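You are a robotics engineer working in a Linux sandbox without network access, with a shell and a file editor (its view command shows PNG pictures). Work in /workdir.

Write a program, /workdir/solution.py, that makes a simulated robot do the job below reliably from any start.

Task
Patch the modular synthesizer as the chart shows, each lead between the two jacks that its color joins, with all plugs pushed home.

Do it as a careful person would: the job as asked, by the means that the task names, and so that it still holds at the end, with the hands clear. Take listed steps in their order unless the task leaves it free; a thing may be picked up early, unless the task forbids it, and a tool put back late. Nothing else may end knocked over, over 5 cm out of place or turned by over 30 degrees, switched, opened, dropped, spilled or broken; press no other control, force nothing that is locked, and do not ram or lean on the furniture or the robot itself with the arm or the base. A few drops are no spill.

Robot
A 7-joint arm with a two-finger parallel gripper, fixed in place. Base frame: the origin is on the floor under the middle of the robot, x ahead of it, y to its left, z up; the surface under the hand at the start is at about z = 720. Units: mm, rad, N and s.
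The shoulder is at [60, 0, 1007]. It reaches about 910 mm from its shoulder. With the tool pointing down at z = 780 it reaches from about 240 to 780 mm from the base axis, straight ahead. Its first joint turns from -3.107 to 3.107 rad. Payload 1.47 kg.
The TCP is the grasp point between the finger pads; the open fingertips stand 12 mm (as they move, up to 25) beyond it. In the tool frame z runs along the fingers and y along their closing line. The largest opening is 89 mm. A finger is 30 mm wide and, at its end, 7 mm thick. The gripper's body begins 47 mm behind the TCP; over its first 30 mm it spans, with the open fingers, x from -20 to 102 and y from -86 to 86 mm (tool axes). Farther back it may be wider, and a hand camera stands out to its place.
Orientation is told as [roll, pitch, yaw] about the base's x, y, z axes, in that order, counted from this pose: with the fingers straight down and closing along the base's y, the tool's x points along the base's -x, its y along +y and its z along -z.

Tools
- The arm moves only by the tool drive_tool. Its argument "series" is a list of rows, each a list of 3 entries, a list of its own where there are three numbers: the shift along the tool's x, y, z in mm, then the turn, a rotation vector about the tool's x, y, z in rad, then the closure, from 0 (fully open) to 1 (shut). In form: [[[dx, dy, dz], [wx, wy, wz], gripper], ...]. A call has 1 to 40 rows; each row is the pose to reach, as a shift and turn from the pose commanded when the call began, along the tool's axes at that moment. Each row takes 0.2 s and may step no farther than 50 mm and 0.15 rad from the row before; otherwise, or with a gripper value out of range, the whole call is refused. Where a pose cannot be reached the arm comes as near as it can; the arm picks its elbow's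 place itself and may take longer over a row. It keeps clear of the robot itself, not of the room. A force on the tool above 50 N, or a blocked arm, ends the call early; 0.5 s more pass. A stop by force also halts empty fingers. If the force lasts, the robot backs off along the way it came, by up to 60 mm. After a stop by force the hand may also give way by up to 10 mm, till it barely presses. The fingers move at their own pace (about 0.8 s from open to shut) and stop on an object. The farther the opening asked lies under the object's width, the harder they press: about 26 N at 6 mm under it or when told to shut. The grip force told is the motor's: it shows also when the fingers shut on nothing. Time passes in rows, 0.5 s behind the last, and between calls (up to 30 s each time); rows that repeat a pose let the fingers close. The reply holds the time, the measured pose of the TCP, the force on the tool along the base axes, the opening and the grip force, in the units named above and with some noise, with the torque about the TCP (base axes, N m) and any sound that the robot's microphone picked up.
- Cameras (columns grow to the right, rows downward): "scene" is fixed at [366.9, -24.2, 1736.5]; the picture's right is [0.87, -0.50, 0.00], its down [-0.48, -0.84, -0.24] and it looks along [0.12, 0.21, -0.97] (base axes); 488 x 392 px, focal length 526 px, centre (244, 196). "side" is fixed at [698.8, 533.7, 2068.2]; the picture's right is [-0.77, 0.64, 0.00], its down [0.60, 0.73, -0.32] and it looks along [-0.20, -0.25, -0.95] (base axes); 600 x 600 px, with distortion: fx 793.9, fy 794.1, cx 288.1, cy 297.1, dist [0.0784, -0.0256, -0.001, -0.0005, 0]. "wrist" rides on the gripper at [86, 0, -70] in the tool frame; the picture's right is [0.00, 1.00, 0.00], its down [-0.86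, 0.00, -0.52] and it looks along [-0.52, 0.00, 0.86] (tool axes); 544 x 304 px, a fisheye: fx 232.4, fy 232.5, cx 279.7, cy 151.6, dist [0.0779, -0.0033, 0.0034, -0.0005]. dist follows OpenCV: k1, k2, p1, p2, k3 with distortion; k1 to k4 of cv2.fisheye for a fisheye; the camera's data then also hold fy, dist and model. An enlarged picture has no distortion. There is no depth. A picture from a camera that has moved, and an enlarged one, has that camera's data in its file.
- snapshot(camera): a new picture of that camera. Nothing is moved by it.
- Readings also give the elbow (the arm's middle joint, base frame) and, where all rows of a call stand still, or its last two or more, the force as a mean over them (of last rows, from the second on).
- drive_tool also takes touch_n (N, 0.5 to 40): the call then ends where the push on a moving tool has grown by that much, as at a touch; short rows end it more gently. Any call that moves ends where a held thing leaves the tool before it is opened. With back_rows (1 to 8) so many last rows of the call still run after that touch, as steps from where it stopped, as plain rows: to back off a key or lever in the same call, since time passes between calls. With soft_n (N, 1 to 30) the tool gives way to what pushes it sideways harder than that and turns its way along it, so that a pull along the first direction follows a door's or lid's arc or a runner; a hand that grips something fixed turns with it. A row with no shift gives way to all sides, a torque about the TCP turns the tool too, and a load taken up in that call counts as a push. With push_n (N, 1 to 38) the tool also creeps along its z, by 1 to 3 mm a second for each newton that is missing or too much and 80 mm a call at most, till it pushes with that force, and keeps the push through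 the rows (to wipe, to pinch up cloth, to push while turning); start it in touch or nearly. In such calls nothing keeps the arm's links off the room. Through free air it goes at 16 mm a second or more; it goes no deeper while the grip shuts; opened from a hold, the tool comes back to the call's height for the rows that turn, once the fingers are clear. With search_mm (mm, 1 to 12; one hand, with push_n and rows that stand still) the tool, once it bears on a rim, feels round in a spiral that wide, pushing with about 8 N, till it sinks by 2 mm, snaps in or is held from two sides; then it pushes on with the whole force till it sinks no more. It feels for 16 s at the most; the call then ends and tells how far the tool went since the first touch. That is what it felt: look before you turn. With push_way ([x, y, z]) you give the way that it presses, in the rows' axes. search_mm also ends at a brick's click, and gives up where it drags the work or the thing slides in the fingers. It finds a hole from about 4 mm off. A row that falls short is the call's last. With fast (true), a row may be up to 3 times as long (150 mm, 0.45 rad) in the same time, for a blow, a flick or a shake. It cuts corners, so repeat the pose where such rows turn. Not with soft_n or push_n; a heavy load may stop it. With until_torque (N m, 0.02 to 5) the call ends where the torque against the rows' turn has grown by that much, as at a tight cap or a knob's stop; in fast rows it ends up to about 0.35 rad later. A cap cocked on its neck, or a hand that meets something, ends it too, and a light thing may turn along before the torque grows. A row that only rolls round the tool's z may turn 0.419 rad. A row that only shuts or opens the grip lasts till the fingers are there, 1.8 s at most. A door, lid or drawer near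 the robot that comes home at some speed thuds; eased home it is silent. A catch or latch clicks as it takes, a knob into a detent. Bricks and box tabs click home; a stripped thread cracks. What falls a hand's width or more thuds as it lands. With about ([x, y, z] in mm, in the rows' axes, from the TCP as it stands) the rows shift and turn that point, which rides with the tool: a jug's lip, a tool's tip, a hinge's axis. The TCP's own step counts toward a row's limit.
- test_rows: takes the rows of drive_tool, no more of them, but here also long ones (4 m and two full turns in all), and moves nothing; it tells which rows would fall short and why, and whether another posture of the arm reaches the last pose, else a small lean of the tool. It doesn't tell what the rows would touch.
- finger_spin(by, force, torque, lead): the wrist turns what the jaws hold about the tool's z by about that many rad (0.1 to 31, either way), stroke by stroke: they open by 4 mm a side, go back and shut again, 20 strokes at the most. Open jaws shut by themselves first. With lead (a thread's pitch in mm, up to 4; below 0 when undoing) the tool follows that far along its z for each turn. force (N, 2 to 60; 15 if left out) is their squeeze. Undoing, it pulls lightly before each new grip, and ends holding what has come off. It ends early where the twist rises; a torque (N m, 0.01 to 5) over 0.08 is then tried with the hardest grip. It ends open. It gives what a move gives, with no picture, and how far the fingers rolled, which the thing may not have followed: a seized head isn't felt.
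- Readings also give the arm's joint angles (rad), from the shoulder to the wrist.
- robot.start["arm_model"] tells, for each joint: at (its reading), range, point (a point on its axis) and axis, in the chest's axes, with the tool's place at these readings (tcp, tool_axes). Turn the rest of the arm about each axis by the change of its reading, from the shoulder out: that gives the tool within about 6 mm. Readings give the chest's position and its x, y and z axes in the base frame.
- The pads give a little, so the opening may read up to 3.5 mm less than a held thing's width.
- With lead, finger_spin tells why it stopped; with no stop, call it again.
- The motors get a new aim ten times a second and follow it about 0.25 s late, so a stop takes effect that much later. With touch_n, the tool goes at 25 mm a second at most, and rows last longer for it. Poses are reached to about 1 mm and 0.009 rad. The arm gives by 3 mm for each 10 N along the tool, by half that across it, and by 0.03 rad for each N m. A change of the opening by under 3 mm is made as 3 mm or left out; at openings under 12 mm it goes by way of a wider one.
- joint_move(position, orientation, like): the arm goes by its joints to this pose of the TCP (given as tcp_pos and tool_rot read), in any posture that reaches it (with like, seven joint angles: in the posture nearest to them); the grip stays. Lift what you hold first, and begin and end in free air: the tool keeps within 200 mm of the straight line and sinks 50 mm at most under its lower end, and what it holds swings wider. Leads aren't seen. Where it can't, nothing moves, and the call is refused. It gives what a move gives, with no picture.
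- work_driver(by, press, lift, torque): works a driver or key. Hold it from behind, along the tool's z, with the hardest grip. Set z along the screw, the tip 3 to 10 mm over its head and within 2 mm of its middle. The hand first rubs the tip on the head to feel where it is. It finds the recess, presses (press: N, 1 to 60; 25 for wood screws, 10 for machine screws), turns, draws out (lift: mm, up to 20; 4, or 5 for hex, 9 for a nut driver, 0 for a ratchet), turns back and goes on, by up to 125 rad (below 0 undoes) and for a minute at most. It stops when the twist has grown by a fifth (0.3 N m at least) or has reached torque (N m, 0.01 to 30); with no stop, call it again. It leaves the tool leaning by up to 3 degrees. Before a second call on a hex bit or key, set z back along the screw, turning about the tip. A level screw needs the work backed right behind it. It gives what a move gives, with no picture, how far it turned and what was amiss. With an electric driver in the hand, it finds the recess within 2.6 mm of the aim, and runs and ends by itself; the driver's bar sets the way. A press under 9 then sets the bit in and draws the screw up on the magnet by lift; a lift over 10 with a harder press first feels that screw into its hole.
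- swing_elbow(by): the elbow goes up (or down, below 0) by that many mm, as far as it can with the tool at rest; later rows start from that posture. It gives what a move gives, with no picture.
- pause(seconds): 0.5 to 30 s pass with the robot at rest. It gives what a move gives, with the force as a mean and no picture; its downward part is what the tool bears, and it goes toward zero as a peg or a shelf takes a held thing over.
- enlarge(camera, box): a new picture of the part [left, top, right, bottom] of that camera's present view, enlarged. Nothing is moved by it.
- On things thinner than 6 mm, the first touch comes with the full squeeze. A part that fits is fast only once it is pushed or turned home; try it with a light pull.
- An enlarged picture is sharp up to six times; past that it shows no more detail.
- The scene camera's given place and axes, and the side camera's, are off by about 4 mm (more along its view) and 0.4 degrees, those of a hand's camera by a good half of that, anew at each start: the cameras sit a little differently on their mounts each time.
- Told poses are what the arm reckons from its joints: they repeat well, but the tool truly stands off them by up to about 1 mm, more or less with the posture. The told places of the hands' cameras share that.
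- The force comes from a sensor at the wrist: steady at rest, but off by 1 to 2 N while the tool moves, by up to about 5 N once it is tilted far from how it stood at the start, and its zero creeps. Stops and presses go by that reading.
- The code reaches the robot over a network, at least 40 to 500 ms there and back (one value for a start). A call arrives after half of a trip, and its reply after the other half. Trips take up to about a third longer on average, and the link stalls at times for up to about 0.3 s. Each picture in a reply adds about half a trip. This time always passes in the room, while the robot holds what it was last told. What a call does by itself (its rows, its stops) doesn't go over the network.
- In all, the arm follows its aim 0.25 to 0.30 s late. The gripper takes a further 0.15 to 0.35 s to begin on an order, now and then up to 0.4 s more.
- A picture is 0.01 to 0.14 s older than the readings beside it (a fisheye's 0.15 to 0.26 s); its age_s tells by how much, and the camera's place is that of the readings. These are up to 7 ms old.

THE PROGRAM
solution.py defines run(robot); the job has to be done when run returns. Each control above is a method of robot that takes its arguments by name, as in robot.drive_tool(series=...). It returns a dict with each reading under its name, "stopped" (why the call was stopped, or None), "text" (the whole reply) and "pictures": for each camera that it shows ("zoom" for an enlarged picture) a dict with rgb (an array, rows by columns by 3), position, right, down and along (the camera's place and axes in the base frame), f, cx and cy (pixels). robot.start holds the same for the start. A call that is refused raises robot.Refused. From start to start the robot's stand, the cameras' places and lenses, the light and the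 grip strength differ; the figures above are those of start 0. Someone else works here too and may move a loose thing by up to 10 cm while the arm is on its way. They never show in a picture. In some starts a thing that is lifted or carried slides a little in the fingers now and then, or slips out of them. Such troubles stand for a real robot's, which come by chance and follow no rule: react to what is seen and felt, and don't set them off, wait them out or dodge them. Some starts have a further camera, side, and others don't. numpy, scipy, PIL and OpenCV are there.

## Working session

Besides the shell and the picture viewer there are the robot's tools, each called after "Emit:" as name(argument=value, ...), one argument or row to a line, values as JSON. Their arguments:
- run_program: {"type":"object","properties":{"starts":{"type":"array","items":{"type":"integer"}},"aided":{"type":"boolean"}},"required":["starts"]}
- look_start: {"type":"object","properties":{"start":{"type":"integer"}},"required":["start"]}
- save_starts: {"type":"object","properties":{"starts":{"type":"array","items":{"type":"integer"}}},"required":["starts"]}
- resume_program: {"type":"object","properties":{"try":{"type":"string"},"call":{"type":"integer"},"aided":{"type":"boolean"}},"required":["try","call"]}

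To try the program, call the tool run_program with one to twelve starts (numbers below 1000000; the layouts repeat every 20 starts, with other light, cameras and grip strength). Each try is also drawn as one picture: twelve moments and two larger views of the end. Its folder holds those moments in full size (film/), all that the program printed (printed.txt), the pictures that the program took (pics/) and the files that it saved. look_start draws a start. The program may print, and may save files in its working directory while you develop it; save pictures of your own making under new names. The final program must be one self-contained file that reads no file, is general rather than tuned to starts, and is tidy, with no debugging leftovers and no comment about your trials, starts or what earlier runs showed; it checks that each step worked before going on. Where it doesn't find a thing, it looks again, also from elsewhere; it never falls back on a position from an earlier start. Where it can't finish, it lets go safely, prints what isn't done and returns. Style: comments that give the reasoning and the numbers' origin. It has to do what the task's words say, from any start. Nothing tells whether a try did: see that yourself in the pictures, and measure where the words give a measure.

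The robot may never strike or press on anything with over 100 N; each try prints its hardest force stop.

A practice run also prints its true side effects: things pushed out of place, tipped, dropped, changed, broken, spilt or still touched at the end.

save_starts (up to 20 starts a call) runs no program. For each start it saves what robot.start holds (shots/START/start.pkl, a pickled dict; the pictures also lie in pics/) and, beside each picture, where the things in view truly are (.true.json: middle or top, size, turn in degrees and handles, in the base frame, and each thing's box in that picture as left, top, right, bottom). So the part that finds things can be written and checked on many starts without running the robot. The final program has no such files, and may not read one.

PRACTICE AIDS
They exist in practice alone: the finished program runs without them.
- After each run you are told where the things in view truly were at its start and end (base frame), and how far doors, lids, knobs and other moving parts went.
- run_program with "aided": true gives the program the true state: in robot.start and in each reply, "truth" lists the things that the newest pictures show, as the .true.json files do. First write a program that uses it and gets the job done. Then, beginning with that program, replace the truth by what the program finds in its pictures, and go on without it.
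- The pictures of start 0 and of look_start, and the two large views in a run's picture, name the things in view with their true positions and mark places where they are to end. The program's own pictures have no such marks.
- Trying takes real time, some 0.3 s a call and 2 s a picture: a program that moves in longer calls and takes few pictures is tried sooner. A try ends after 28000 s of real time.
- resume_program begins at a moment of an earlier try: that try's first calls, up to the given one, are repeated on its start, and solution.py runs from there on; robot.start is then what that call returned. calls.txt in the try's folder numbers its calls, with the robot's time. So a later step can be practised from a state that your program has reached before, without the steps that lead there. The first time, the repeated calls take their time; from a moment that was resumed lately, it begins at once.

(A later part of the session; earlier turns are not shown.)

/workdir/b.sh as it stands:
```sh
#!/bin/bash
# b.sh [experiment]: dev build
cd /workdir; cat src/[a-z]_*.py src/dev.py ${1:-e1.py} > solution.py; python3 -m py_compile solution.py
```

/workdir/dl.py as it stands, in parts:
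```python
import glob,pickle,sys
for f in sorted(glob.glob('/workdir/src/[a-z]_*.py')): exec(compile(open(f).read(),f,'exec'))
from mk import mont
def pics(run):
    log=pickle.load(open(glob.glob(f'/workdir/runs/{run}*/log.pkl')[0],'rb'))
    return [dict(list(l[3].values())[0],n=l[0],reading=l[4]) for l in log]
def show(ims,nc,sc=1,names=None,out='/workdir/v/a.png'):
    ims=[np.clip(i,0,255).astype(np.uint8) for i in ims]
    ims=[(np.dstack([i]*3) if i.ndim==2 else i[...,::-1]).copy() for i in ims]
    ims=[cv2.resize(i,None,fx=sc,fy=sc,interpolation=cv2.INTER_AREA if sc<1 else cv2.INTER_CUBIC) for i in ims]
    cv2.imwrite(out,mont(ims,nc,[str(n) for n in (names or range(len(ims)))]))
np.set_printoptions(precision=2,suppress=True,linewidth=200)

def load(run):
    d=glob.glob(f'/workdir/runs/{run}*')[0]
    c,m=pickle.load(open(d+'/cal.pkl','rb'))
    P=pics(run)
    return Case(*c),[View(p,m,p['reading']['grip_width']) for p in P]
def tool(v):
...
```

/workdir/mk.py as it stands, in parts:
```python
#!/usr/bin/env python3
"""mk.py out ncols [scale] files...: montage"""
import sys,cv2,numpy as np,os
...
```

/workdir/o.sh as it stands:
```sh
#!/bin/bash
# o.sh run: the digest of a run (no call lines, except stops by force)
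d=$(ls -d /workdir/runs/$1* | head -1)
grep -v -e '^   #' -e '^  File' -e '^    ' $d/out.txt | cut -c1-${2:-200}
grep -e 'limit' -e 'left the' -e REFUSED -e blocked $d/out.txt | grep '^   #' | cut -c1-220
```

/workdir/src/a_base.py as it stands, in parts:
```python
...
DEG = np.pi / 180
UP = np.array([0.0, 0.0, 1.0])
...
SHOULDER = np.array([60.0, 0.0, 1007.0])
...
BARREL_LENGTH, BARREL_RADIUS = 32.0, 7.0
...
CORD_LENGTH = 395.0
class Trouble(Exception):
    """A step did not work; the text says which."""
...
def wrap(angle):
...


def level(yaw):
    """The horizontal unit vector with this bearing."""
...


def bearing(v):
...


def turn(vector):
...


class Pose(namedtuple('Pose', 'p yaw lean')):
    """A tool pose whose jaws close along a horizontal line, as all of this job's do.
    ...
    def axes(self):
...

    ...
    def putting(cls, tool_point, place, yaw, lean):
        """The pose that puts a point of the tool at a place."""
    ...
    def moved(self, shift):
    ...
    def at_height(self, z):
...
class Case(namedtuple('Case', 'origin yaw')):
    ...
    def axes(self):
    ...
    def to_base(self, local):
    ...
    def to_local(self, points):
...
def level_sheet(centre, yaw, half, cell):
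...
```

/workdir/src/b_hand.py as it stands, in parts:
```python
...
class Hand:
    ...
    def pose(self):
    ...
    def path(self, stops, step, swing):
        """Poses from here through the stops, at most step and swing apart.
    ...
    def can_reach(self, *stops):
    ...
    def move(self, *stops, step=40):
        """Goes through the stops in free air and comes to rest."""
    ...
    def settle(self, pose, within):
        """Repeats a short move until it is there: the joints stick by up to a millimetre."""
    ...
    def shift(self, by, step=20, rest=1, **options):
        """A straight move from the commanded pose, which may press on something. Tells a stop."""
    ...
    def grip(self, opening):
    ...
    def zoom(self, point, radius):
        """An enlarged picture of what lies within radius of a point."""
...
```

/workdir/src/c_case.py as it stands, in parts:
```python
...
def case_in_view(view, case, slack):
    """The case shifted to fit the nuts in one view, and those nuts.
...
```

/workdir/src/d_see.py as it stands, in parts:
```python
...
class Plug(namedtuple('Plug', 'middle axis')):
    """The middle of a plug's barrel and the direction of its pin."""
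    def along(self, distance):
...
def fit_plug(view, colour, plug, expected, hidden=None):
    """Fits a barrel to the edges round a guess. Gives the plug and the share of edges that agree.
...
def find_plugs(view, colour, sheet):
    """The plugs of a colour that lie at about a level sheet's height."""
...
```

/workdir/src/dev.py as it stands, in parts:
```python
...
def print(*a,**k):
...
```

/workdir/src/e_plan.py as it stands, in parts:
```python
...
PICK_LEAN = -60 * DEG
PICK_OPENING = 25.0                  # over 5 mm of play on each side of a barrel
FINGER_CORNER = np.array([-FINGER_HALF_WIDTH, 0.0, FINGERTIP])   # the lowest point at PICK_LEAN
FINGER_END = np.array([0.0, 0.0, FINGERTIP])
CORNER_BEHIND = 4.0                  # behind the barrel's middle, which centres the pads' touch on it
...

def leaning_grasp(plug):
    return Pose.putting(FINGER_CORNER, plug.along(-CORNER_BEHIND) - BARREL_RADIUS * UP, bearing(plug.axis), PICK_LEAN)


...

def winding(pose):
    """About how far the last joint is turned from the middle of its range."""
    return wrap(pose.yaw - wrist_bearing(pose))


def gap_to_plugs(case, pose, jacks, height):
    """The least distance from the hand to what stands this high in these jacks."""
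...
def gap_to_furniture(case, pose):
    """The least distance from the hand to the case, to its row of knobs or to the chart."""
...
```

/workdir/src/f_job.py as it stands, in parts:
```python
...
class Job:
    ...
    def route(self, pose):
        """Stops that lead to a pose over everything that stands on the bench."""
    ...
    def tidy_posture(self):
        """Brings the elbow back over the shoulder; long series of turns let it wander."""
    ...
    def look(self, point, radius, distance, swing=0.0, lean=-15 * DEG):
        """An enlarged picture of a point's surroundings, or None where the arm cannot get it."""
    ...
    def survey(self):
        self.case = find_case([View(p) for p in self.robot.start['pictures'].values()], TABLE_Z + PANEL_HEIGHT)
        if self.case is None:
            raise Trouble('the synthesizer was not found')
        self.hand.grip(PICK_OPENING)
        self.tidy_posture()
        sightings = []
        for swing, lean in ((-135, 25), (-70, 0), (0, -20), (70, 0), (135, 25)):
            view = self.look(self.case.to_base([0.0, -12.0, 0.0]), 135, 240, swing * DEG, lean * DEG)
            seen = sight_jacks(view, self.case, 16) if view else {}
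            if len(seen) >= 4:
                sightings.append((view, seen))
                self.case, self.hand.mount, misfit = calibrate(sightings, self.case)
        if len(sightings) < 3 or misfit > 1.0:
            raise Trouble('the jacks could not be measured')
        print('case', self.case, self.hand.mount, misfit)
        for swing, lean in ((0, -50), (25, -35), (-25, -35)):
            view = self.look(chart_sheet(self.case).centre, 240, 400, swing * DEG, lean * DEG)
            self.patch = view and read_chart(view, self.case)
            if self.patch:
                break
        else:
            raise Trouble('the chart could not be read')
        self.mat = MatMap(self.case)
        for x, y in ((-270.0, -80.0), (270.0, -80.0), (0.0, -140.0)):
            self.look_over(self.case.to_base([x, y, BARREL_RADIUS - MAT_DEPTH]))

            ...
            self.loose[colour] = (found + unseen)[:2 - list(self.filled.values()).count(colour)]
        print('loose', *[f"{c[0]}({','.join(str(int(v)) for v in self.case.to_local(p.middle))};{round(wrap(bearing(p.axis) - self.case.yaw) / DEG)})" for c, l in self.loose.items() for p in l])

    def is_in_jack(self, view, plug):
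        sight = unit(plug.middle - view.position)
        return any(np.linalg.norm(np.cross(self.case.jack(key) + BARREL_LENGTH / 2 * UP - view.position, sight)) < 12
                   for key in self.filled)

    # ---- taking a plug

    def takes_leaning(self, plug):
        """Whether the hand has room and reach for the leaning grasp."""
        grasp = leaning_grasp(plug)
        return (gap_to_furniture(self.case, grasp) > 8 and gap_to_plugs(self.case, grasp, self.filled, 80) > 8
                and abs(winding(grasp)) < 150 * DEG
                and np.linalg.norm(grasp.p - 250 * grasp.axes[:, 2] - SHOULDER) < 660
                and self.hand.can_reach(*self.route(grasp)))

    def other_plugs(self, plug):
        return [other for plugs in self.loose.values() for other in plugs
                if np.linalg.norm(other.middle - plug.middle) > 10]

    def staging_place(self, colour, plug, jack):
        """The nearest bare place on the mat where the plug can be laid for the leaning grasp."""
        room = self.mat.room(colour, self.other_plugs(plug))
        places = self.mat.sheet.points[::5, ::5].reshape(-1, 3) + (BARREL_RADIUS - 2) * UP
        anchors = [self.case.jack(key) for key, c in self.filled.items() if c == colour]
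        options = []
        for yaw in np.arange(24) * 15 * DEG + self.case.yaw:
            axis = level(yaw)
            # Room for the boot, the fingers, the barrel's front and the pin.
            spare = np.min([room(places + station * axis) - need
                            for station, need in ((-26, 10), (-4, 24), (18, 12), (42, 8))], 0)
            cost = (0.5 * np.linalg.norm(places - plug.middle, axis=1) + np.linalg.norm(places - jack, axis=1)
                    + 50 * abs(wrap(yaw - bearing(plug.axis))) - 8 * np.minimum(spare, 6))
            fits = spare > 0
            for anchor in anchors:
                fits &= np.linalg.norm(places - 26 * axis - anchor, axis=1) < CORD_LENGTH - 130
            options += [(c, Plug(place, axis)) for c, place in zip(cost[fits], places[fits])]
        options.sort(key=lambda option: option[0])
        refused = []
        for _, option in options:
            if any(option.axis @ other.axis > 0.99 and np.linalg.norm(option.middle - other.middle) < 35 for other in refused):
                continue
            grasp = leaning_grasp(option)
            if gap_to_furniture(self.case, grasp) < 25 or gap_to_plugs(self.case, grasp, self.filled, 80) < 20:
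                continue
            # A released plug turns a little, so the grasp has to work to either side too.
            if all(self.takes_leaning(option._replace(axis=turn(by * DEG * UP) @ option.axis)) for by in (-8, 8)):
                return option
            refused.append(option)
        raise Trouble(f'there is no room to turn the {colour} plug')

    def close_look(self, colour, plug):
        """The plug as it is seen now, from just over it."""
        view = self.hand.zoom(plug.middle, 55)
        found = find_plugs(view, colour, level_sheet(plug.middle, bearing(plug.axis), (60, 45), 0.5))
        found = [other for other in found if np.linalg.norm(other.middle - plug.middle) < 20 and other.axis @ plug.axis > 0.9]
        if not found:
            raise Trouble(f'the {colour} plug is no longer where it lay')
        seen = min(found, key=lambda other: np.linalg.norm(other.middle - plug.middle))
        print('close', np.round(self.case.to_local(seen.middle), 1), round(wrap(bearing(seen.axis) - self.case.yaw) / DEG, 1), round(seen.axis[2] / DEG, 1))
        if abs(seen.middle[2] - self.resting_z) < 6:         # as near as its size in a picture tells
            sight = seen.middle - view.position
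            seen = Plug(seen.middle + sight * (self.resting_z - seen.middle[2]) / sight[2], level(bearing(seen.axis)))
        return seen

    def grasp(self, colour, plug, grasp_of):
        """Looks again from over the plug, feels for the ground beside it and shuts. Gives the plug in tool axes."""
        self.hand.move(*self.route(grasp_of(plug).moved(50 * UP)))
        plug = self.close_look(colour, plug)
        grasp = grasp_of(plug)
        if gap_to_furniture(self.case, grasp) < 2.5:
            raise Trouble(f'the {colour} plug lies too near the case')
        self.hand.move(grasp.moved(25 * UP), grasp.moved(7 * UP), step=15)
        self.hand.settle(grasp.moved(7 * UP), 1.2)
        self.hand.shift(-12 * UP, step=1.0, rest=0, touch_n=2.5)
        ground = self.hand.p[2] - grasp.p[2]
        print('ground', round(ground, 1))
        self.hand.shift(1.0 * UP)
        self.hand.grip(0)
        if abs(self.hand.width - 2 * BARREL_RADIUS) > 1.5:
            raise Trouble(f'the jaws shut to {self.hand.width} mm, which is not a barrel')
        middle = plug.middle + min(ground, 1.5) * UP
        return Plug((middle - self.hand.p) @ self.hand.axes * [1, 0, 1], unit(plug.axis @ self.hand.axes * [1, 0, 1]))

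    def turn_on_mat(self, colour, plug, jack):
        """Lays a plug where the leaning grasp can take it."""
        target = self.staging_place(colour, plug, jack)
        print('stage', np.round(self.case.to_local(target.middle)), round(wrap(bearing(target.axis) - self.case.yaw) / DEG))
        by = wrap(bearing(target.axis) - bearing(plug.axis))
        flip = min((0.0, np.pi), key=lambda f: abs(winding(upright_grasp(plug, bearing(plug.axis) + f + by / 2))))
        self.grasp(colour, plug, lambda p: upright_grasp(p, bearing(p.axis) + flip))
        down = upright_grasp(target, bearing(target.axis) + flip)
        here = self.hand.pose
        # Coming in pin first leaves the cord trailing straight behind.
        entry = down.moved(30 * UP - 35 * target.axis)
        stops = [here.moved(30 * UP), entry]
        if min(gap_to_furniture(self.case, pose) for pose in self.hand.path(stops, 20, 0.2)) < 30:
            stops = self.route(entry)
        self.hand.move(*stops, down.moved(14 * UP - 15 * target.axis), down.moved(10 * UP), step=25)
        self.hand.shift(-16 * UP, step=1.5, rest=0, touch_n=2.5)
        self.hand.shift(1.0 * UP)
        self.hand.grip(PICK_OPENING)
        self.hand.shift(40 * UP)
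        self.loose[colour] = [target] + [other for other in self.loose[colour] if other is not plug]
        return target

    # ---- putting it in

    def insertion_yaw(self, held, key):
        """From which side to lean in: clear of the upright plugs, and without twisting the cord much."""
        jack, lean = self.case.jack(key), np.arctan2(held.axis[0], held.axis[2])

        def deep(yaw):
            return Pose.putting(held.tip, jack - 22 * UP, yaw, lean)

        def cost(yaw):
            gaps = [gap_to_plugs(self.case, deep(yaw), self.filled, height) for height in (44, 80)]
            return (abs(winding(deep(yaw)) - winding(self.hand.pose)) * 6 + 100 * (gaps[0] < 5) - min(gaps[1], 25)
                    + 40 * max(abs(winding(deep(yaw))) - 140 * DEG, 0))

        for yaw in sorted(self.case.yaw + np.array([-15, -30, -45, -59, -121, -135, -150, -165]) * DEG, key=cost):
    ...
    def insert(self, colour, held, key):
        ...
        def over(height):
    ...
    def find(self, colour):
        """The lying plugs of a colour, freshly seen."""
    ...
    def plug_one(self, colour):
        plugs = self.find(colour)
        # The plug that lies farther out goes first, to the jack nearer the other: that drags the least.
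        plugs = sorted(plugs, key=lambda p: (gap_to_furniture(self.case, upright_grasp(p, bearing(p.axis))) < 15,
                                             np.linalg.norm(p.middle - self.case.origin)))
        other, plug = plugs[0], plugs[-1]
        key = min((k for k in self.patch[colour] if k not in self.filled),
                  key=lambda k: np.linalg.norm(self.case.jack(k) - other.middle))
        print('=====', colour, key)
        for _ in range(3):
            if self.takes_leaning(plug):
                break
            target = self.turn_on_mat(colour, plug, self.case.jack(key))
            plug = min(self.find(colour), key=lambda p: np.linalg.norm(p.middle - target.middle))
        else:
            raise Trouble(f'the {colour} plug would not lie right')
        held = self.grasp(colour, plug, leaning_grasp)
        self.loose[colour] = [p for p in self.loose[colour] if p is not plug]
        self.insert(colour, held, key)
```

View /workdir/v/a.png

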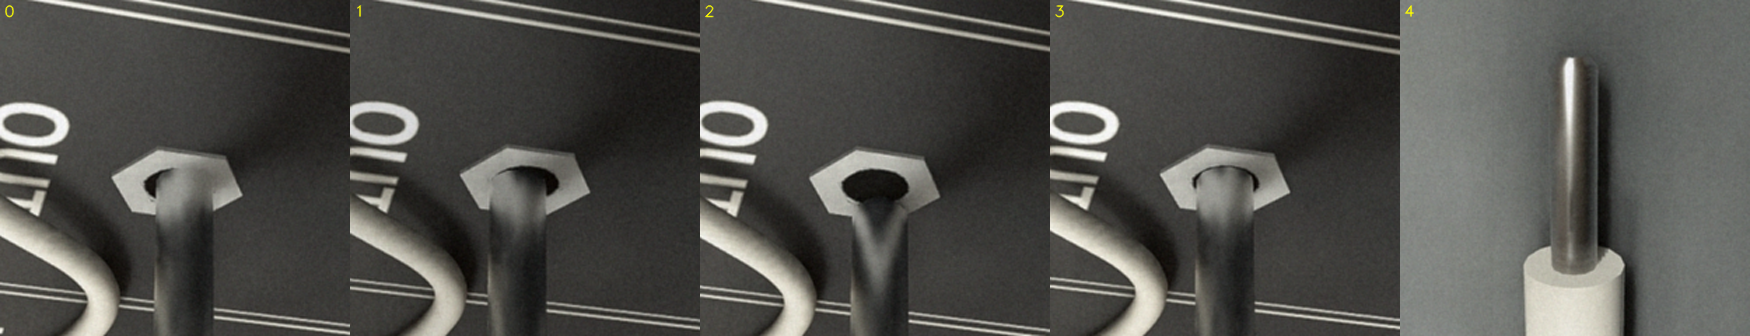

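```bash
cd /workdir && cp -r src src_020 && python3 - <<'E'
s=open('src/e_plan.py').read()
a=s.index('def leaning_grasp'); b=s.index('def winding')
s=s[:a]+'''def grasp_of(plug, lean=0.0):
    """The grasp of a lying plug, with the camera on the pin's side and the fingers' corner on the ground.

    As the hand leans, the corner goes forward by 6 mm, so that the pads do not rub the plug along.
    """
    behind = np.interp(lean, [PICK_LEAN, 0.0], [CORNER_BEHIND, CORNER_BEHIND + 6])
    return Pose.putting(FINGER_CORNER, plug.along(-behind) - BARREL_RADIUS * UP, bearing(plug.axis), lean)


'''+s[b:]
s=s.replace("PICK_OPENING = 25.0 ","CAGE_OPENING = 17.0                  # the least step of the jaws, 3 mm, over a barrel\nPICK_OPENING = 25.0 ")
open('src/e_plan.py','w').write(s)

s=open('src/f_job.py').read()
a=s.index('    # ---- taking a plug'); b=s.index('    # ---- putting it in')
s=s[:a]+'''    # ---- taking a plug

    def other_plugs(self, plug):
        return [other for plugs in self.loose.values() for other in plugs
                if np.linalg.norm(other.middle - plug.middle) > 10]

    def leaning_place(self, colour, plug):
        """The nearest bare place on the mat where the hand has room and reach to lean over the plug."""
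        room = self.mat.room(colour, self.other_plugs(plug))
        places = self.mat.sheet.points[::5, ::5].reshape(-1, 3) + (BARREL_RADIUS - 2) * UP
        anchors = [self.case.jack(key) for key, c in self.filled.items() if c == colour]
        wound = winding(grasp_of(plug))
        options = []
        for yaw in np.arange(24) * 15 * DEG + self.case.yaw:
            axis = level(yaw)
            # Room for the boot, the fingers, the barrel's front and the pin.
            spare = np.min([room(places + station * axis) - need
                            for station, need in ((-26, 10), (-4, 22), (14, 22), (42, 8))], 0)
            wrists = places - 240 * axis - SHOULDER
            reach = np.linalg.norm(wrists[:, :2], axis=1)
            turned = np.abs(wrap(yaw - np.arctan2(*(places - SHOULDER).T[1::-1])) - wound)
            cost = np.linalg.norm(places - plug.middle, axis=1) + 70 * turned - 8 * np.minimum(spare, 6)
            fits = (spare > 0) & (reach < 620) & (reach > 230)
            for anchor in anchors:
                fits &= np.linalg.norm(places - 26 * axis - anchor, axis=1) < CORD_LENGTH - 120
            options += [(c, Plug(place, axis)) for c, place in zip(cost[fits], places[fits])]
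        options.sort(key=lambda option: option[0])
        refused = []
        for _, option in options:
            if any(option.axis @ other.axis > 0.99 and np.linalg.norm(option.middle - other.middle) < 35 for other in refused):
                continue
            poses = [grasp_of(option, lean) for lean in (0.0, PICK_LEAN / 2, PICK_LEAN)]
            if any(gap_to_furniture(self.case, pose) < 12 or gap_to_plugs(self.case, pose, self.filled, 80) < 12
                   or abs(winding(pose)) > 155 * DEG for pose in poses[::-1]):
                continue
            if self.hand.can_reach(*self.route(grasp_of(plug))[:2], *poses):
                return option
            refused.append(option)
        raise Trouble(f'there is no room to turn the {colour} plug')

    def close_look(self, colour, plug):
        """The plug as it is seen now, from just over it."""
        view = self.hand.zoom(plug.middle, 55)
        found = find_plugs(view, colour, level_sheet(plug.middle, bearing(plug.axis), (60, 45), 0.5))
        found = [other for other in found if np.linalg.norm(other.middle - plug.middle) < 20 and other.axis @ plug.axis > 0.9]
        if not found:
            raise Trouble(f'the {colour} plug is no longer where it lay')
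        seen = min(found, key=lambda other: np.linalg.norm(other.middle - plug.middle))
        print('close', np.round(self.case.to_local(seen.middle), 1), round(wrap(bearing(seen.axis) - self.case.yaw) / DEG, 1), round(seen.axis[2] / DEG, 1))
        if abs(seen.middle[2] - self.resting_z) < 6:         # as near as its size in a picture tells
            sight = seen.middle - view.position
            seen = Plug(seen.middle + sight * (self.resting_z - seen.middle[2]) / sight[2], level(bearing(seen.axis)))
        return seen

    def touch_down(self, most):
        """Lowers the hand until it meets something, and lifts it by a millimetre."""
        self.hand.shift(-most * UP, step=1.0, rest=0, touch_n=2.5)
        self.hand.shift(1.0 * UP)

    def shut_on_barrel(self):
        self.hand.grip(0)
        if abs(self.hand.width - 2 * BARREL_RADIUS) > 1.5:
            raise Trouble(f'the jaws shut to {self.hand.width} mm, which is not a barrel')

    def pick_up(self, colour, plug):
        """Looks again from over the plug, feels for the ground beside it and shuts."""
        self.hand.move(*self.route(grasp_of(plug).moved(50 * UP)))
        grasp = grasp_of(self.close_look(colour, plug))
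        if gap_to_furniture(self.case, grasp) < 2.5:
            raise Trouble(f'the {colour} plug lies too near the case')
        self.hand.move(grasp.moved(25 * UP), grasp.moved(7 * UP), step=15)
        self.hand.settle(grasp.moved(7 * UP), 1.2)
        self.touch_down(12)
        print('ground', round(self.hand.p[2] - grasp.p[2], 1))
        self.shut_on_barrel()

    def lean_over(self, colour, place):
        """Sets the held plug down at a place and leans the hand over it. Gives the plug in tool axes.

        The jaws open just enough to free it: let go, the stiff cord would swing it round.
        """
        down = grasp_of(place)
        stops = [self.hand.pose.moved(25 * UP), down.moved(25 * UP)]
        if min(gap_to_furniture(self.case, pose) for pose in self.hand.path(stops, 20, 0.2)[2:]) < 12:
            stops = self.route(stops[-1])
        self.hand.move(*stops, down.moved(8 * UP), step=25)
        self.touch_down(14)
        ground = self.hand.p[2] - down.p[2]
        print('ground', round(ground, 1))
        place = place._replace(middle=place.middle + self.hand.p - down.p)
        self.hand.zoom(place.along(10), 42)
        self.hand.grip(CAGE_OPENING)
        self.hand.move(*[grasp_of(place, lean).moved(0.7 * UP) for lean in np.linspace(0, PICK_LEAN, 10)[1:]])
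        self.hand.zoom(place.along(10), 42)
        self.touch_down(6)
        print('ground', round(self.hand.p[2] - grasp_of(place, PICK_LEAN).p[2], 1))
        self.shut_on_barrel()
        view = self.hand.zoom(place.along(10), 42)
        z = self.hand.p[2] + (self.hand.axes @ FINGER_CORNER)[2] - 1 + BARREL_RADIUS
        plug = place._replace(middle=np.r_[place.middle[:2], z])
        for _ in range(2):
            plug, agreed = fit_plug(view, colour, plug, lambda p: [(np.r_[UP, 0, 0, 0], p.middle[2] - z, 0.1),
                         (np.r_[0, 0, 0, np.cross(p.axis, UP)], p.axis[2], 0.003)])
        print('slid', np.round((plug.middle - place.middle) @ turn(bearing(place.axis) * UP), 1), agreed)
        return Plug((plug.middle - self.hand.p) @ self.hand.axes, plug.axis @ self.hand.axes)

'''+s[b:]
a=s.index("        here = self.hand.pose\n        high = over(95)"); b=s.index("        self.hand.grip(PICK_OPENING)\n        self.filled")
s=s[:a]+'''        here = self.hand.pose
        high = over(150)
        self.hand.move(here.at_height(self.case.origin[2] + 70), Pose(here.at_height(high.p[2] + 15).p, here.yaw, 0.0), high, step=30)
        self.hand.zoom(self.hand.p + self.hand.axes @ held.along(10), 42)
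        self.hand.move(over(30), step=20)
        view = self.hand.zoom(jack + 35 * UP, 75)
        near, seen = case_in_view(view, self.case, 8)
        print('nut', key in seen, len(seen), np.round(near.origin - self.case.origin, 2))
        jack = near.jack(key)
        self.hand.move(over(5), step=10)
        self.hand.settle(over(5), 0.7)
        for ahead, aside in ((0, 0), (3, 0), (-3, 0), (0, 3), (0, -3), (6, 0), (-6, 0)):
            if ahead or aside:
                self.hand.shift(5 * UP)
                self.hand.move(over(4).moved(ahead * level(yaw) + aside * level(yaw + 90 * DEG)))
            self.hand.shift(-16 * UP, step=1.0, rest=0, touch_n=3)
            tip = self.hand.p + self.hand.axes @ held.tip - jack
            print('touch', np.round(tip @ turn(yaw * UP), 1))
            self.hand.zoom(jack + 25 * UP, 45)
            self.hand.shift(np.zeros(3), rest=7, push_n=7, soft_n=1, push_way=(-UP @ self.hand.axes).tolist())
            tip = self.hand.p + self.hand.axes @ held.tip - jack
            print('tip', np.round(tip @ turn(yaw * UP), 1), round(self.hand.pose.lean / DEG, 1))
            if tip[2] < -7:
                break
        else:
            raise Trouble('no entry')
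'''+s[b:]
a=s.index("        plugs = sorted(plugs, key"); b=s.index("        other, plug =")
s=s[:a]+'''        plugs = sorted(plugs, key=lambda p: (gap_to_furniture(self.case, grasp_of(p)) < 15,
                                             np.linalg.norm(p.middle - self.case.origin)))
'''+s[b:]
a=s.index("        for _ in range(3):\n            if self.takes_leaning")
s=s[:a]+'''        place = self.leaning_place(colour, plug)
        print('stage', np.round(self.case.to_local(place.middle)), round(wrap(bearing(place.axis) - self.case.yaw) / DEG))
        self.pick_up(colour, plug)
        self.loose[colour] = [p for p in self.loose[colour] if p is not plug]
        self.insert(colour, self.lean_over(colour, place), key)
'''
open('src/f_job.py','w').write(s)
E
cat > e1.py <<'E'
def body(robot):
    job=Job(robot); robot.job=job
    job.survey()
    for colour in ['white','blue','green','yellow','red']:
        for _ in range(2):
            job.plug_one(colour)
            job.tidy_posture()
        job.look(job.case.origin,190,330)
E
./b.sh
```

```text
(no output)
```

Emit:
run_program(
  starts=[0,2],
)

```text
start 0: the program ran to its end; ended at 122 s after 97 calls; force stops 0; side effects: ps white lead b is still touched; picture: runs/021_start0/film.png
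truly, at the start (base frame, mm): red patch lead middle [268.0, 522.0, 732.0]; red patch plug middle [154.0, 441.0, 737.0], turned -45.0 degrees; red patch plug middle [186.0, 409.0, 737.0], turned -45.0 degrees; yellow patch lead middle [734.0, 56.0, 732.0]; yellow patch plug middle [621.0, -26.0, 737.0], turned -45.0 degrees; yellow patch plug middle [653.0, -58.0, 737.0], turned -45.0 degrees; green patch lead middle [335.0, 455.0, 732.0]; green patch plug middle [222.0, 374.0, 737.0], turned -45.0 degrees; green patch plug middle [254.0, 342.0, 737.0], turned -45.0 degrees; blue patch lead middle [667.0, 123.0, 732.0]; blue patch plug middle [554.0, 41.0, 737.0], turned -45.0 degrees; blue patch plug middle [586.0, 10.0, 737.0], turned -45.0 degrees; white patch lead middle [415.0, 156.0, 732.0]; white patch plug middle [302.0, 237.0, 737.0], turned -145.0 degrees; white patch plug middle [334.0, 269.0, 737.0], turned 62.0 degrees; modular synthesizer case middle [488.0, 276.0, 759.0], turned -45.0 degrees
truly, at the end (base frame, mm): red patch lead middle [268.0, 522.0, 732.0]; red patch plug middle [155.0, 441.0, 737.0], turned -45.0 degrees; red patch plug middle [186.0, 409.0, 737.0], turned -45.0 degrees; yellow patch lead middle [734.0, 56.0, 732.0]; yellow patch plug middle [621.0, -26.0, 737.0], turned -45.0 degrees; yellow patch plug middle [653.0, -58.0, 737.0], turned -45.0 degrees; green patch lead middle [335.0, 455.0, 732.0]; green patch plug middle [222.0, 374.0, 737.0], turned -45.0 degrees; green patch plug middle [254.0, 342.0, 737.0], turned -45.0 degrees; blue patch lead middle [667.0, 123.0, 732.0]; blue patch plug middle [554.0, 41.0, 737.0], turned -45.0 degrees; blue patch plug middle [586.0, 10.0, 737.0], turned -45.0 degrees; white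 patch lead middle [487.0, 195.0, 799.0]; white patch plug middle [514.0, 201.0, 816.0], turned -9.0 degrees; modular synthesizer case middle [488.0, 276.0, 759.0], turned -45.0 degrees; modular job board middle [467.0, 255.0, 725.0], turned -45.0 degrees
(colour)
    ~~~~~~~~~~~~^^^^^^^^
  File "solution.py", line 1027, in plug_one
    self.insert(colour, self.lean_over(colour, place), key)
    ~~~~~~~~~~~^^^^^^^^^^^^^^^^^^^^^^^^^^^^^^^^^^^^^^^^^^^^
  File "solution.py", line 975, in insert
    raise Trouble('no entry')
<run_path>.Trouble: no entry

start 2: the program ran to its end; ended at 192 s after 124 calls; force stops 0; side effects: ps white lead a is still touched; picture: runs/021_start2/film.png
truly, at the start (base frame, mm): red patch lead middle [303.0, 699.0, 732.0]; red patch plug middle [190.0, 618.0, 737.0], turned -45.0 degrees; red patch plug middle [222.0, 586.0, 737.0], turned -45.0 degrees; yellow patch lead middle [770.0, 232.0, 732.0]; yellow patch plug middle [657.0, 151.0, 737.0], turned -45.0 degrees; yellow patch plug middle [688.0, 119.0, 737.0], turned -45.0 degrees; green patch lead middle [370.0, 632.0, 732.0]; green patch plug middle [257.0, 551.0, 737.0], turned -45.0 degrees; green patch plug middle [289.0, 519.0, 737.0], turned -45.0 degrees; blue patch lead middle [702.0, 299.0, 732.0]; blue patch plug middle [589.0, 218.0, 737.0], turned -45.0 degrees; blue patch plug middle [621.0, 186.0, 737.0], turned -45.0 degrees; white patch lead middle [451.0, 333.0, 732.0]; white patch plug middle [338.0, 414.0, 737.0], turned -145.0 degrees; white patch plug middle [370.0, 446.0, 737.0], turned 62.0 degrees; modular synthesizer case middle [523.0, 452.0, 759.0], turned -45.0 degrees
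truly, at the end (base frame, mm): red patch lead middle [303.0, 699.0, 732.0]; red patch plug middle [190.0, 618.0, 737.0], turned -45.0 degrees; red patch plug middle [222.0, 586.0, 737.0], turned -45.0 degrees; yellow patch lead middle [770.0, 232.0, 732.0]; yellow patch plug middle [657.0, 151.0, 737.0], turned -45.0 degrees; yellow patch plug middle [688.0, 119.0, 737.0], turned -45.0 degrees; green patch lead middle [370.0, 632.0, 732.0]; green patch plug middle [257.0, 551.0, 737.0], turned -45.0 degrees; green patch plug middle [289.0, 519.0, 737.0], turned -45.0 degrees; blue patch lead middle [702.0, 299.0, 732.0]; blue patch plug middle [589.0, 218.0, 737.0], turned -45.0 degrees; blue patch plug middle [621.0, 186.0, 737.0], turned -45.0 degrees; white patch lead middle [509.0, 340.0, 905.0]; white patch plug middle [517.0, 368.0, 967.0], turned -35.0 degrees; white patch plug middle [570.0, 380.0, 788.0], turned -97.0 degrees; modular synthesizer case middle [523.0, 452.0, 759.0], turned -45.0 degrees
e.yaw, 0.0), high, step=30)
    ~~~~~~~~~~~~~~^^^^^^^^^^^^^^^^^^^^^^^^^^^^^^^^^^^^^^^^^^^^^^^^^^^^^^^^^^^^^^^^^^^^^^^^^^^^^^^^^^^^^^^^^^^^^^^^^^^^^^^^^^^^^^^^
  File "solution.py", line 288, in move
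    raise Trouble('the arm fell short of its aim')
<run_path>.Trouble: the arm fell short of its aim
```

```bash
cd /workdir; ./o.sh 021 170 | grep -v ^loose;  ./o.sh 022 170 | grep -v ^loose
```

```text
case Case(origin=array([487.81, 275.82, 780.44]), yaw=np.float64(-0.7857841803079295)) [ 2.77  2.02 -3.77  0.   -0.    0.  ] 0.16406966029495648
===== white (3, 0)
stage [ -33. -137.  -43.] 165
close [ -93.9 -113.2  -42.5] 179.8 0.5
ground 0.7
ground 1.7
ground -0.6
slid [ 1.7  1.4 -1.4] 0.225
held Plug(middle=array([-6.91, -1.5 , 27.  ]), axis=array([0.49, 0.2 , 0.85])) yaw -150
nut False 3 [ 0.61 -0.42  0.21]
touch [-1.1 -1.4  8. ]
tip [-1.1 -1.6  8.3] 31.1
touch [1.8 0.  9.9]
tip [ 1.7 -0.2  9.4] 30.5
touch [-4.6 -0.8 11.1]
tip [-5.2 -1.  11. ] 31.0
touch [-3.2 -0.4 13.5]
tip [-5.  -2.  13.3] 32.6
touch [-3.  -5.3 13.3]
tip [-3.9 -6.3 13.2] 32.3
touch [ 3.5 -3.5 13.4]
tip [ 2.1 -4.9 13. ] 32.3
touch [-9.9 -3.2 13.8]
tip [-11.8  -4.5  13.7] 32.4
Traceback (most recent call last):
<run_path>.Trouble: no entry
ls: cannot access '/workdir/runs/022*': No such file or directory
grep: /out.txt: No such file or directory
grep: /out.txt: No such file or directory
```

```bash
cd /workdir && ./o.sh 021_start2 170 | grep -v ^loose; python3 - <<'E'
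from dl import *
ims=[];names=[]
for r in ('021_start0','021_start2'):
    case,V=load(r)
    n=list(range(11,min(len(V),20 if r[-1]=='0' else 26)))
    ims+=[V[i].rgb for i in n];names+=n
show(ims,6,0.55,names)
E
```

```text
case Case(origin=array([523.64, 453.12, 779.75]), yaw=np.float64(-0.7824834482994442)) [ 0.29 -0.55  2.45 -0.    0.   -0.  ] 0.14264007559414313
===== white (3, 0)
stage [ -48. -130.  -43.] 165
close [ -95.  -112.6  -42.7] 179.9 -0.4
ground 1.5
ground 2.3
ground -1.1
slid [-3.  0. -2.] 0.3
held Plug(middle=array([-9.3 , -0.5 , 22.89]), axis=array([0.5 , 0.1 , 0.86])) yaw -165
nut True 3 [-0.06 -0.31 -0.09]
touch [ 0.8 -1.   4.2]
tip [ 1.  -0.3  0.7] 30.2
touch [2.6 0.  0.8]
tip [2.5 0.  0.8] 30.6
touch [-2.9 -0.2  0.7]
tip [-3.  -0.1  0.7] 30.1
touch [-0.9  2.7  0.7]
tip [-1.1  2.6  0.6] 31.0
touch [ 0.2 -3.5 -8.8]
tip [ 0.5 -3.7 -9.6] 30.3
push 22 16.5 None
push 32 3.7 None
push 38 -20.0 None
===== white (4, 1)
stage [ -86. -160.  -43.] -180
close [ -90.1 -159.5  -43.8] -158.4 -1.3
ground 1.6
ground 2.4
ground -1.2
slid [ 0.5 -0.1 -2.1] 0.7
held Plug(middle=array([-7.14,  0.24, 26.7 ]), axis=array([0.5 , 0.02, 0.87])) yaw -15
Traceback (most recent call last):
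<run_path>.Trouble: the arm fell short of its aim
```

View /workdir/v/a.png

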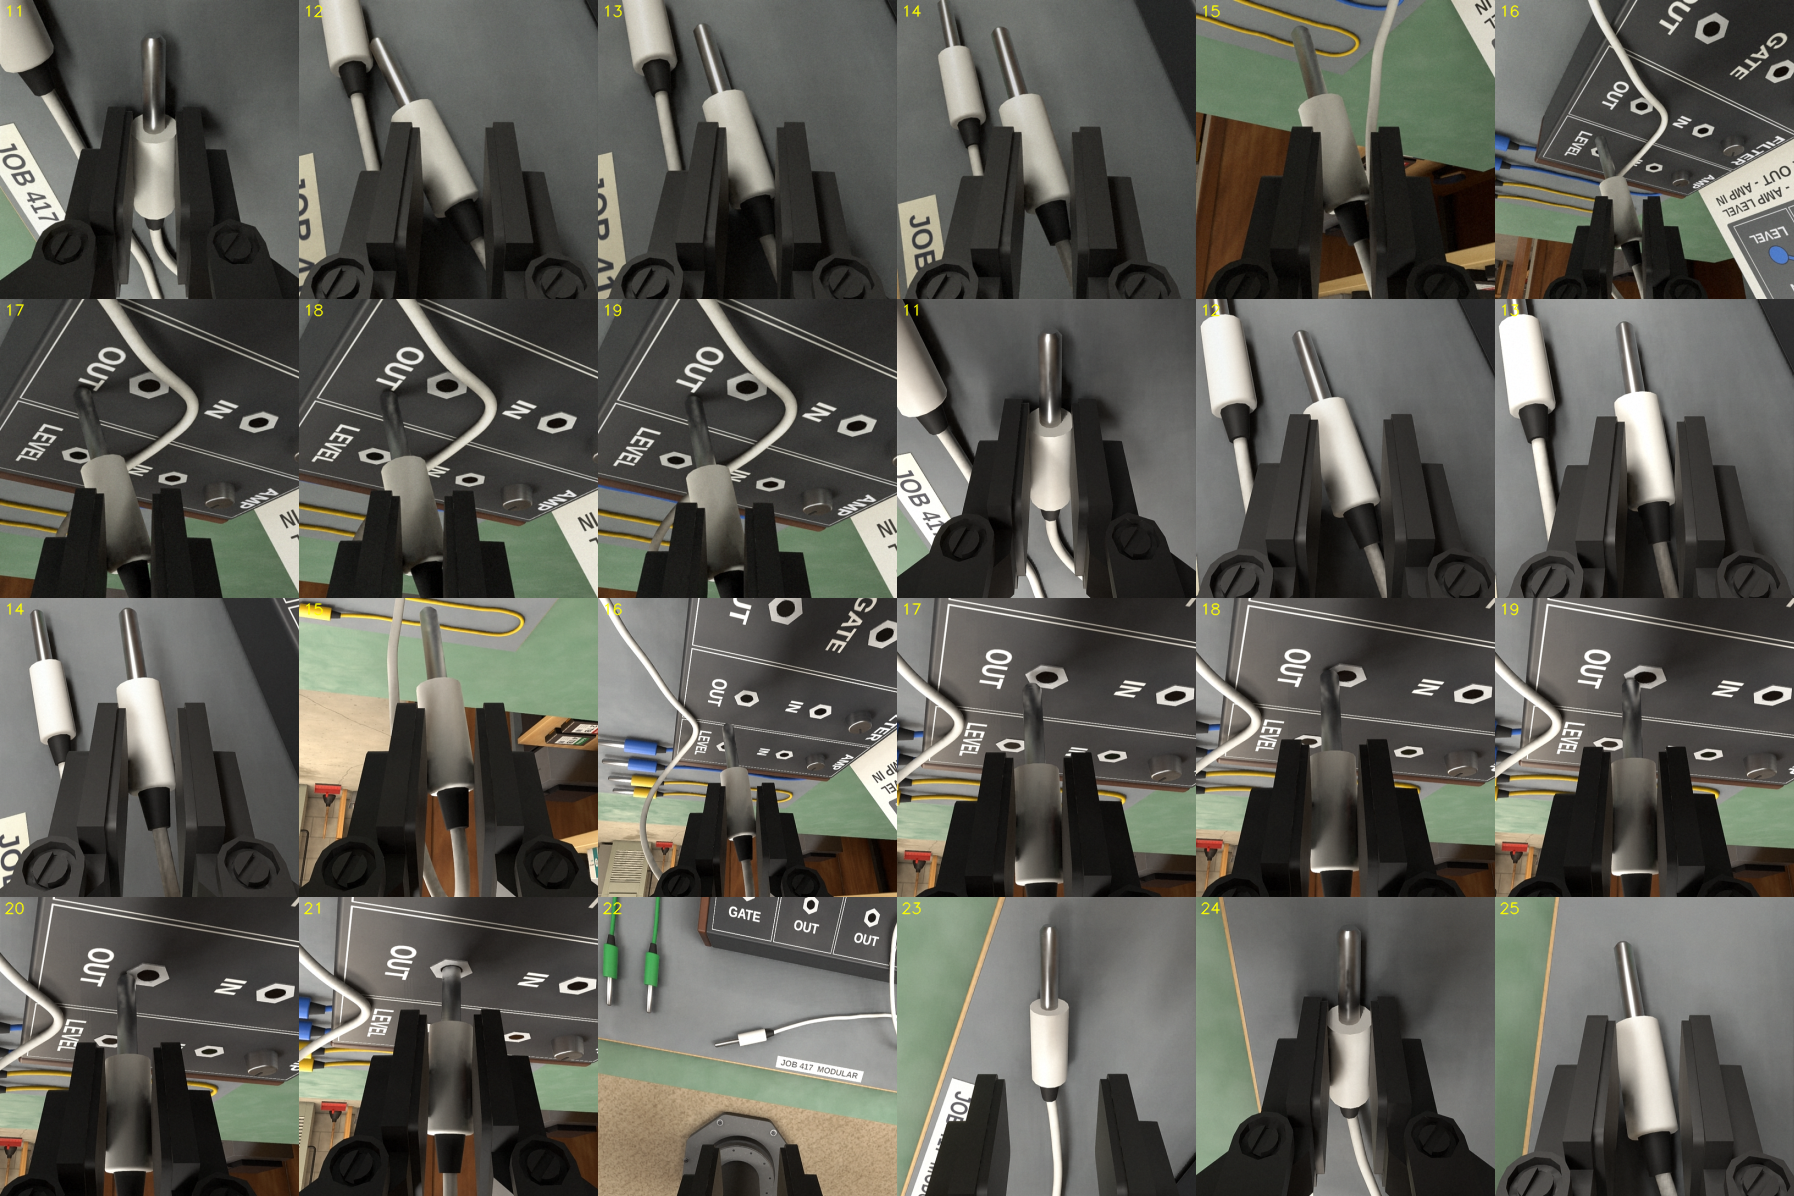

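```bash
cd /workdir && cat > e2.py <<'E'
def body(robot):
    job=Job(robot); robot.job=job; hand=job.hand
    job.survey()
    case=job.case
    k=int(np.argmin([np.linalg.norm(case.origin[:2]-c) for c in ([488,276],[417,417],[523,452],[453,311],[559,276],[523,382])]))
    ahead,lean,depth=[(10,0,27),(10,-15,33),(13,-15,31),(10,-25,37),(13,0,26),(6,-15,33)][k]
    print('SET',k,ahead,lean,depth)
    plug=min(job.find('white'),key=lambda p:np.linalg.norm(p.middle-case.origin))
    g=lambda p: Pose.putting(FINGER_END,p.along(ahead)-7*UP,bearing(p.axis),0.0)
    hand.move(*job.route(g(plug).moved(50*UP)))
    plug=job.close_look('white',plug); grasp=g(plug)
    hand.move(grasp.moved(25*UP),grasp.moved(7*UP),step=15); hand.settle(grasp.moved(7*UP),1.2)
    job.touch_down(12); mat=hand.p[2]-25-1
    print('mat',mat)
    job.shut_on_barrel()
    def truth(label):
        P=hand.p+hand.axes@[10,0,30]
        v=hand.zoom(P,50)
        T=[t for t in robot.last.get('truth',[]) if 'white' in t['name'] and 'plug' in t['name']]
        for t in T:
            m=(np.array(t['middle'])-hand.p)@hand.axes
            if np.linalg.norm(m)<60: print(label,'middle',np.round(m,1),'F',np.round(hand.force@hand.axes,1),hand.width)
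    truth('picked')
    yaw=case.yaw+np.pi
    edge=case.to_base([-157.0,-50,-1])
    at=lambda d: Pose.putting(np.array([-17.5,0,25.0-d]),edge,yaw,lean*DEG)
    hand.move(hand.pose.moved(70*UP),at(-20),at(-5),step=25)
    for d in np.linspace(0,depth,7):
        hand.move(at(d),step=2)
        truth(f'd={d:.0f}')
    hand.move(at(-30),step=15)
    truth('lifted')
    tip=np.array([20,0,48.])
    for ln in (0,25):
        P=Pose.putting(tip,case.to_base([-185,-165,-50+14]),yaw+30*DEG,ln*DEG)
        hand.move(P.moved(70*UP),P,step=25)
        truth(f'lean{ln}')
        hand.shift(-30*UP,step=1,rest=0,touch_n=1.5)
        print('touch',ln,round(hand.p[2]-mat,1),round(hand.pose.lean/DEG,1))
        hand.shift(30*UP)
    truth('end')
E
sed -i 's/            if name in(.snapshot.,.enlarge.):/            s.last=r\n&/' src/dev.py; python3 - <<'E'
import json,glob
print(open(glob.glob('/workdir/shots/0/**/*wrist.true.json',recursive=True)[0]).read()[:700])
import pickle,numpy as np
for i in range(20):
    T=json.load(open(glob.glob(f'/workdir/shots/{i}/**/*scene.true.json',recursive=True)[0]))
    T=T if isinstance(T,list) else T.get('things',T)
    print(i,[t.get('middle') for t in T if 'case' in str(t.get('name'))],end='; ')
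E
./b.sh e2.py
```

```text
{"time_s": 0.0, "things": [{"name": "red patch lead", "centre": [268.0, 522.0, 732.0], "corners": [[321.0, 594.0, 732.0], [179.0, 465.0, 737.0], [210.0, 433.0, 737.0], [341.0, 571.0, 732.0]], "top_z": 737.0, "box": [332, -62, 420, 46]}, {"name": "red patch plug", "centre": [154.0, 441.0, 737.0], "size": [14.0, 14.0, 72.0], "yaw": -45.0, "tilt": 90, "foot_top_z": [730.0, 744.0], "box": [324, -93, 358, -58]}, {"name": "red patch plug", "centre": [186.0, 409.0, 737.0], "size": [14.0, 14.0, 72.0], "yaw": -45.0, "tilt": 90, "foot_top_z": [730.0, 744.0], "box": [304, -76, 337, -41]}, {"name": "yellow patch lead", "centre": [734.0, 56.0, 732.0], "corners": [[783.0, 132.0, 732.0], [645.0, -2.0, 737.
0 [None]; 1 [None]; 2 [None]; 3 []; 4 [None]; 5 [None]; 6 [None]; 7 []; 8 []; 9 [None]; 10 []; 11 [None]; 12 [None]; 13 [None]; 14 []; 15 []; 16 [None]; 17 [None]; 18 [None]; 19 [None]; 
```

```bash
cd /workdir && python3 - <<'E'
import json,glob
for i in range(20):
    c=None
    for f in glob.glob(f'/workdir/shots/{i}/**/*.true.json',recursive=True):
        for t in json.load(open(f))['things']:
            if 'case' in t['name']: c=t['centre'][:2]
    print(i,c,end='; ')
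E
sed -i "s/t\['middle'\]/t['centre']/; s/print(label,'middle',np.round(m,1),/print(label,'middle',np.round(m,1),'tilt',t.get('tilt'),'yaw',t.get('yaw'),/" e2.py; ./b.sh e2.py
```

```text
0 [488.0, 276.0]; 1 [417.0, 417.0]; 2 [523.0, 452.0]; 3 None; 4 [559.0, 276.0]; 5 [523.0, 382.0]; 6 [488.0, 276.0]; 7 None; 8 None; 9 [453.0, 311.0]; 10 None; 11 [523.0, 382.0]; 12 [523.0, 452.0]; 13 [453.0, 311.0]; 14 None; 15 None; 16 [559.0, 276.0]; 17 [523.0, 382.0]; 18 [523.0, 382.0]; 19 [523.0, 382.0]; 
```

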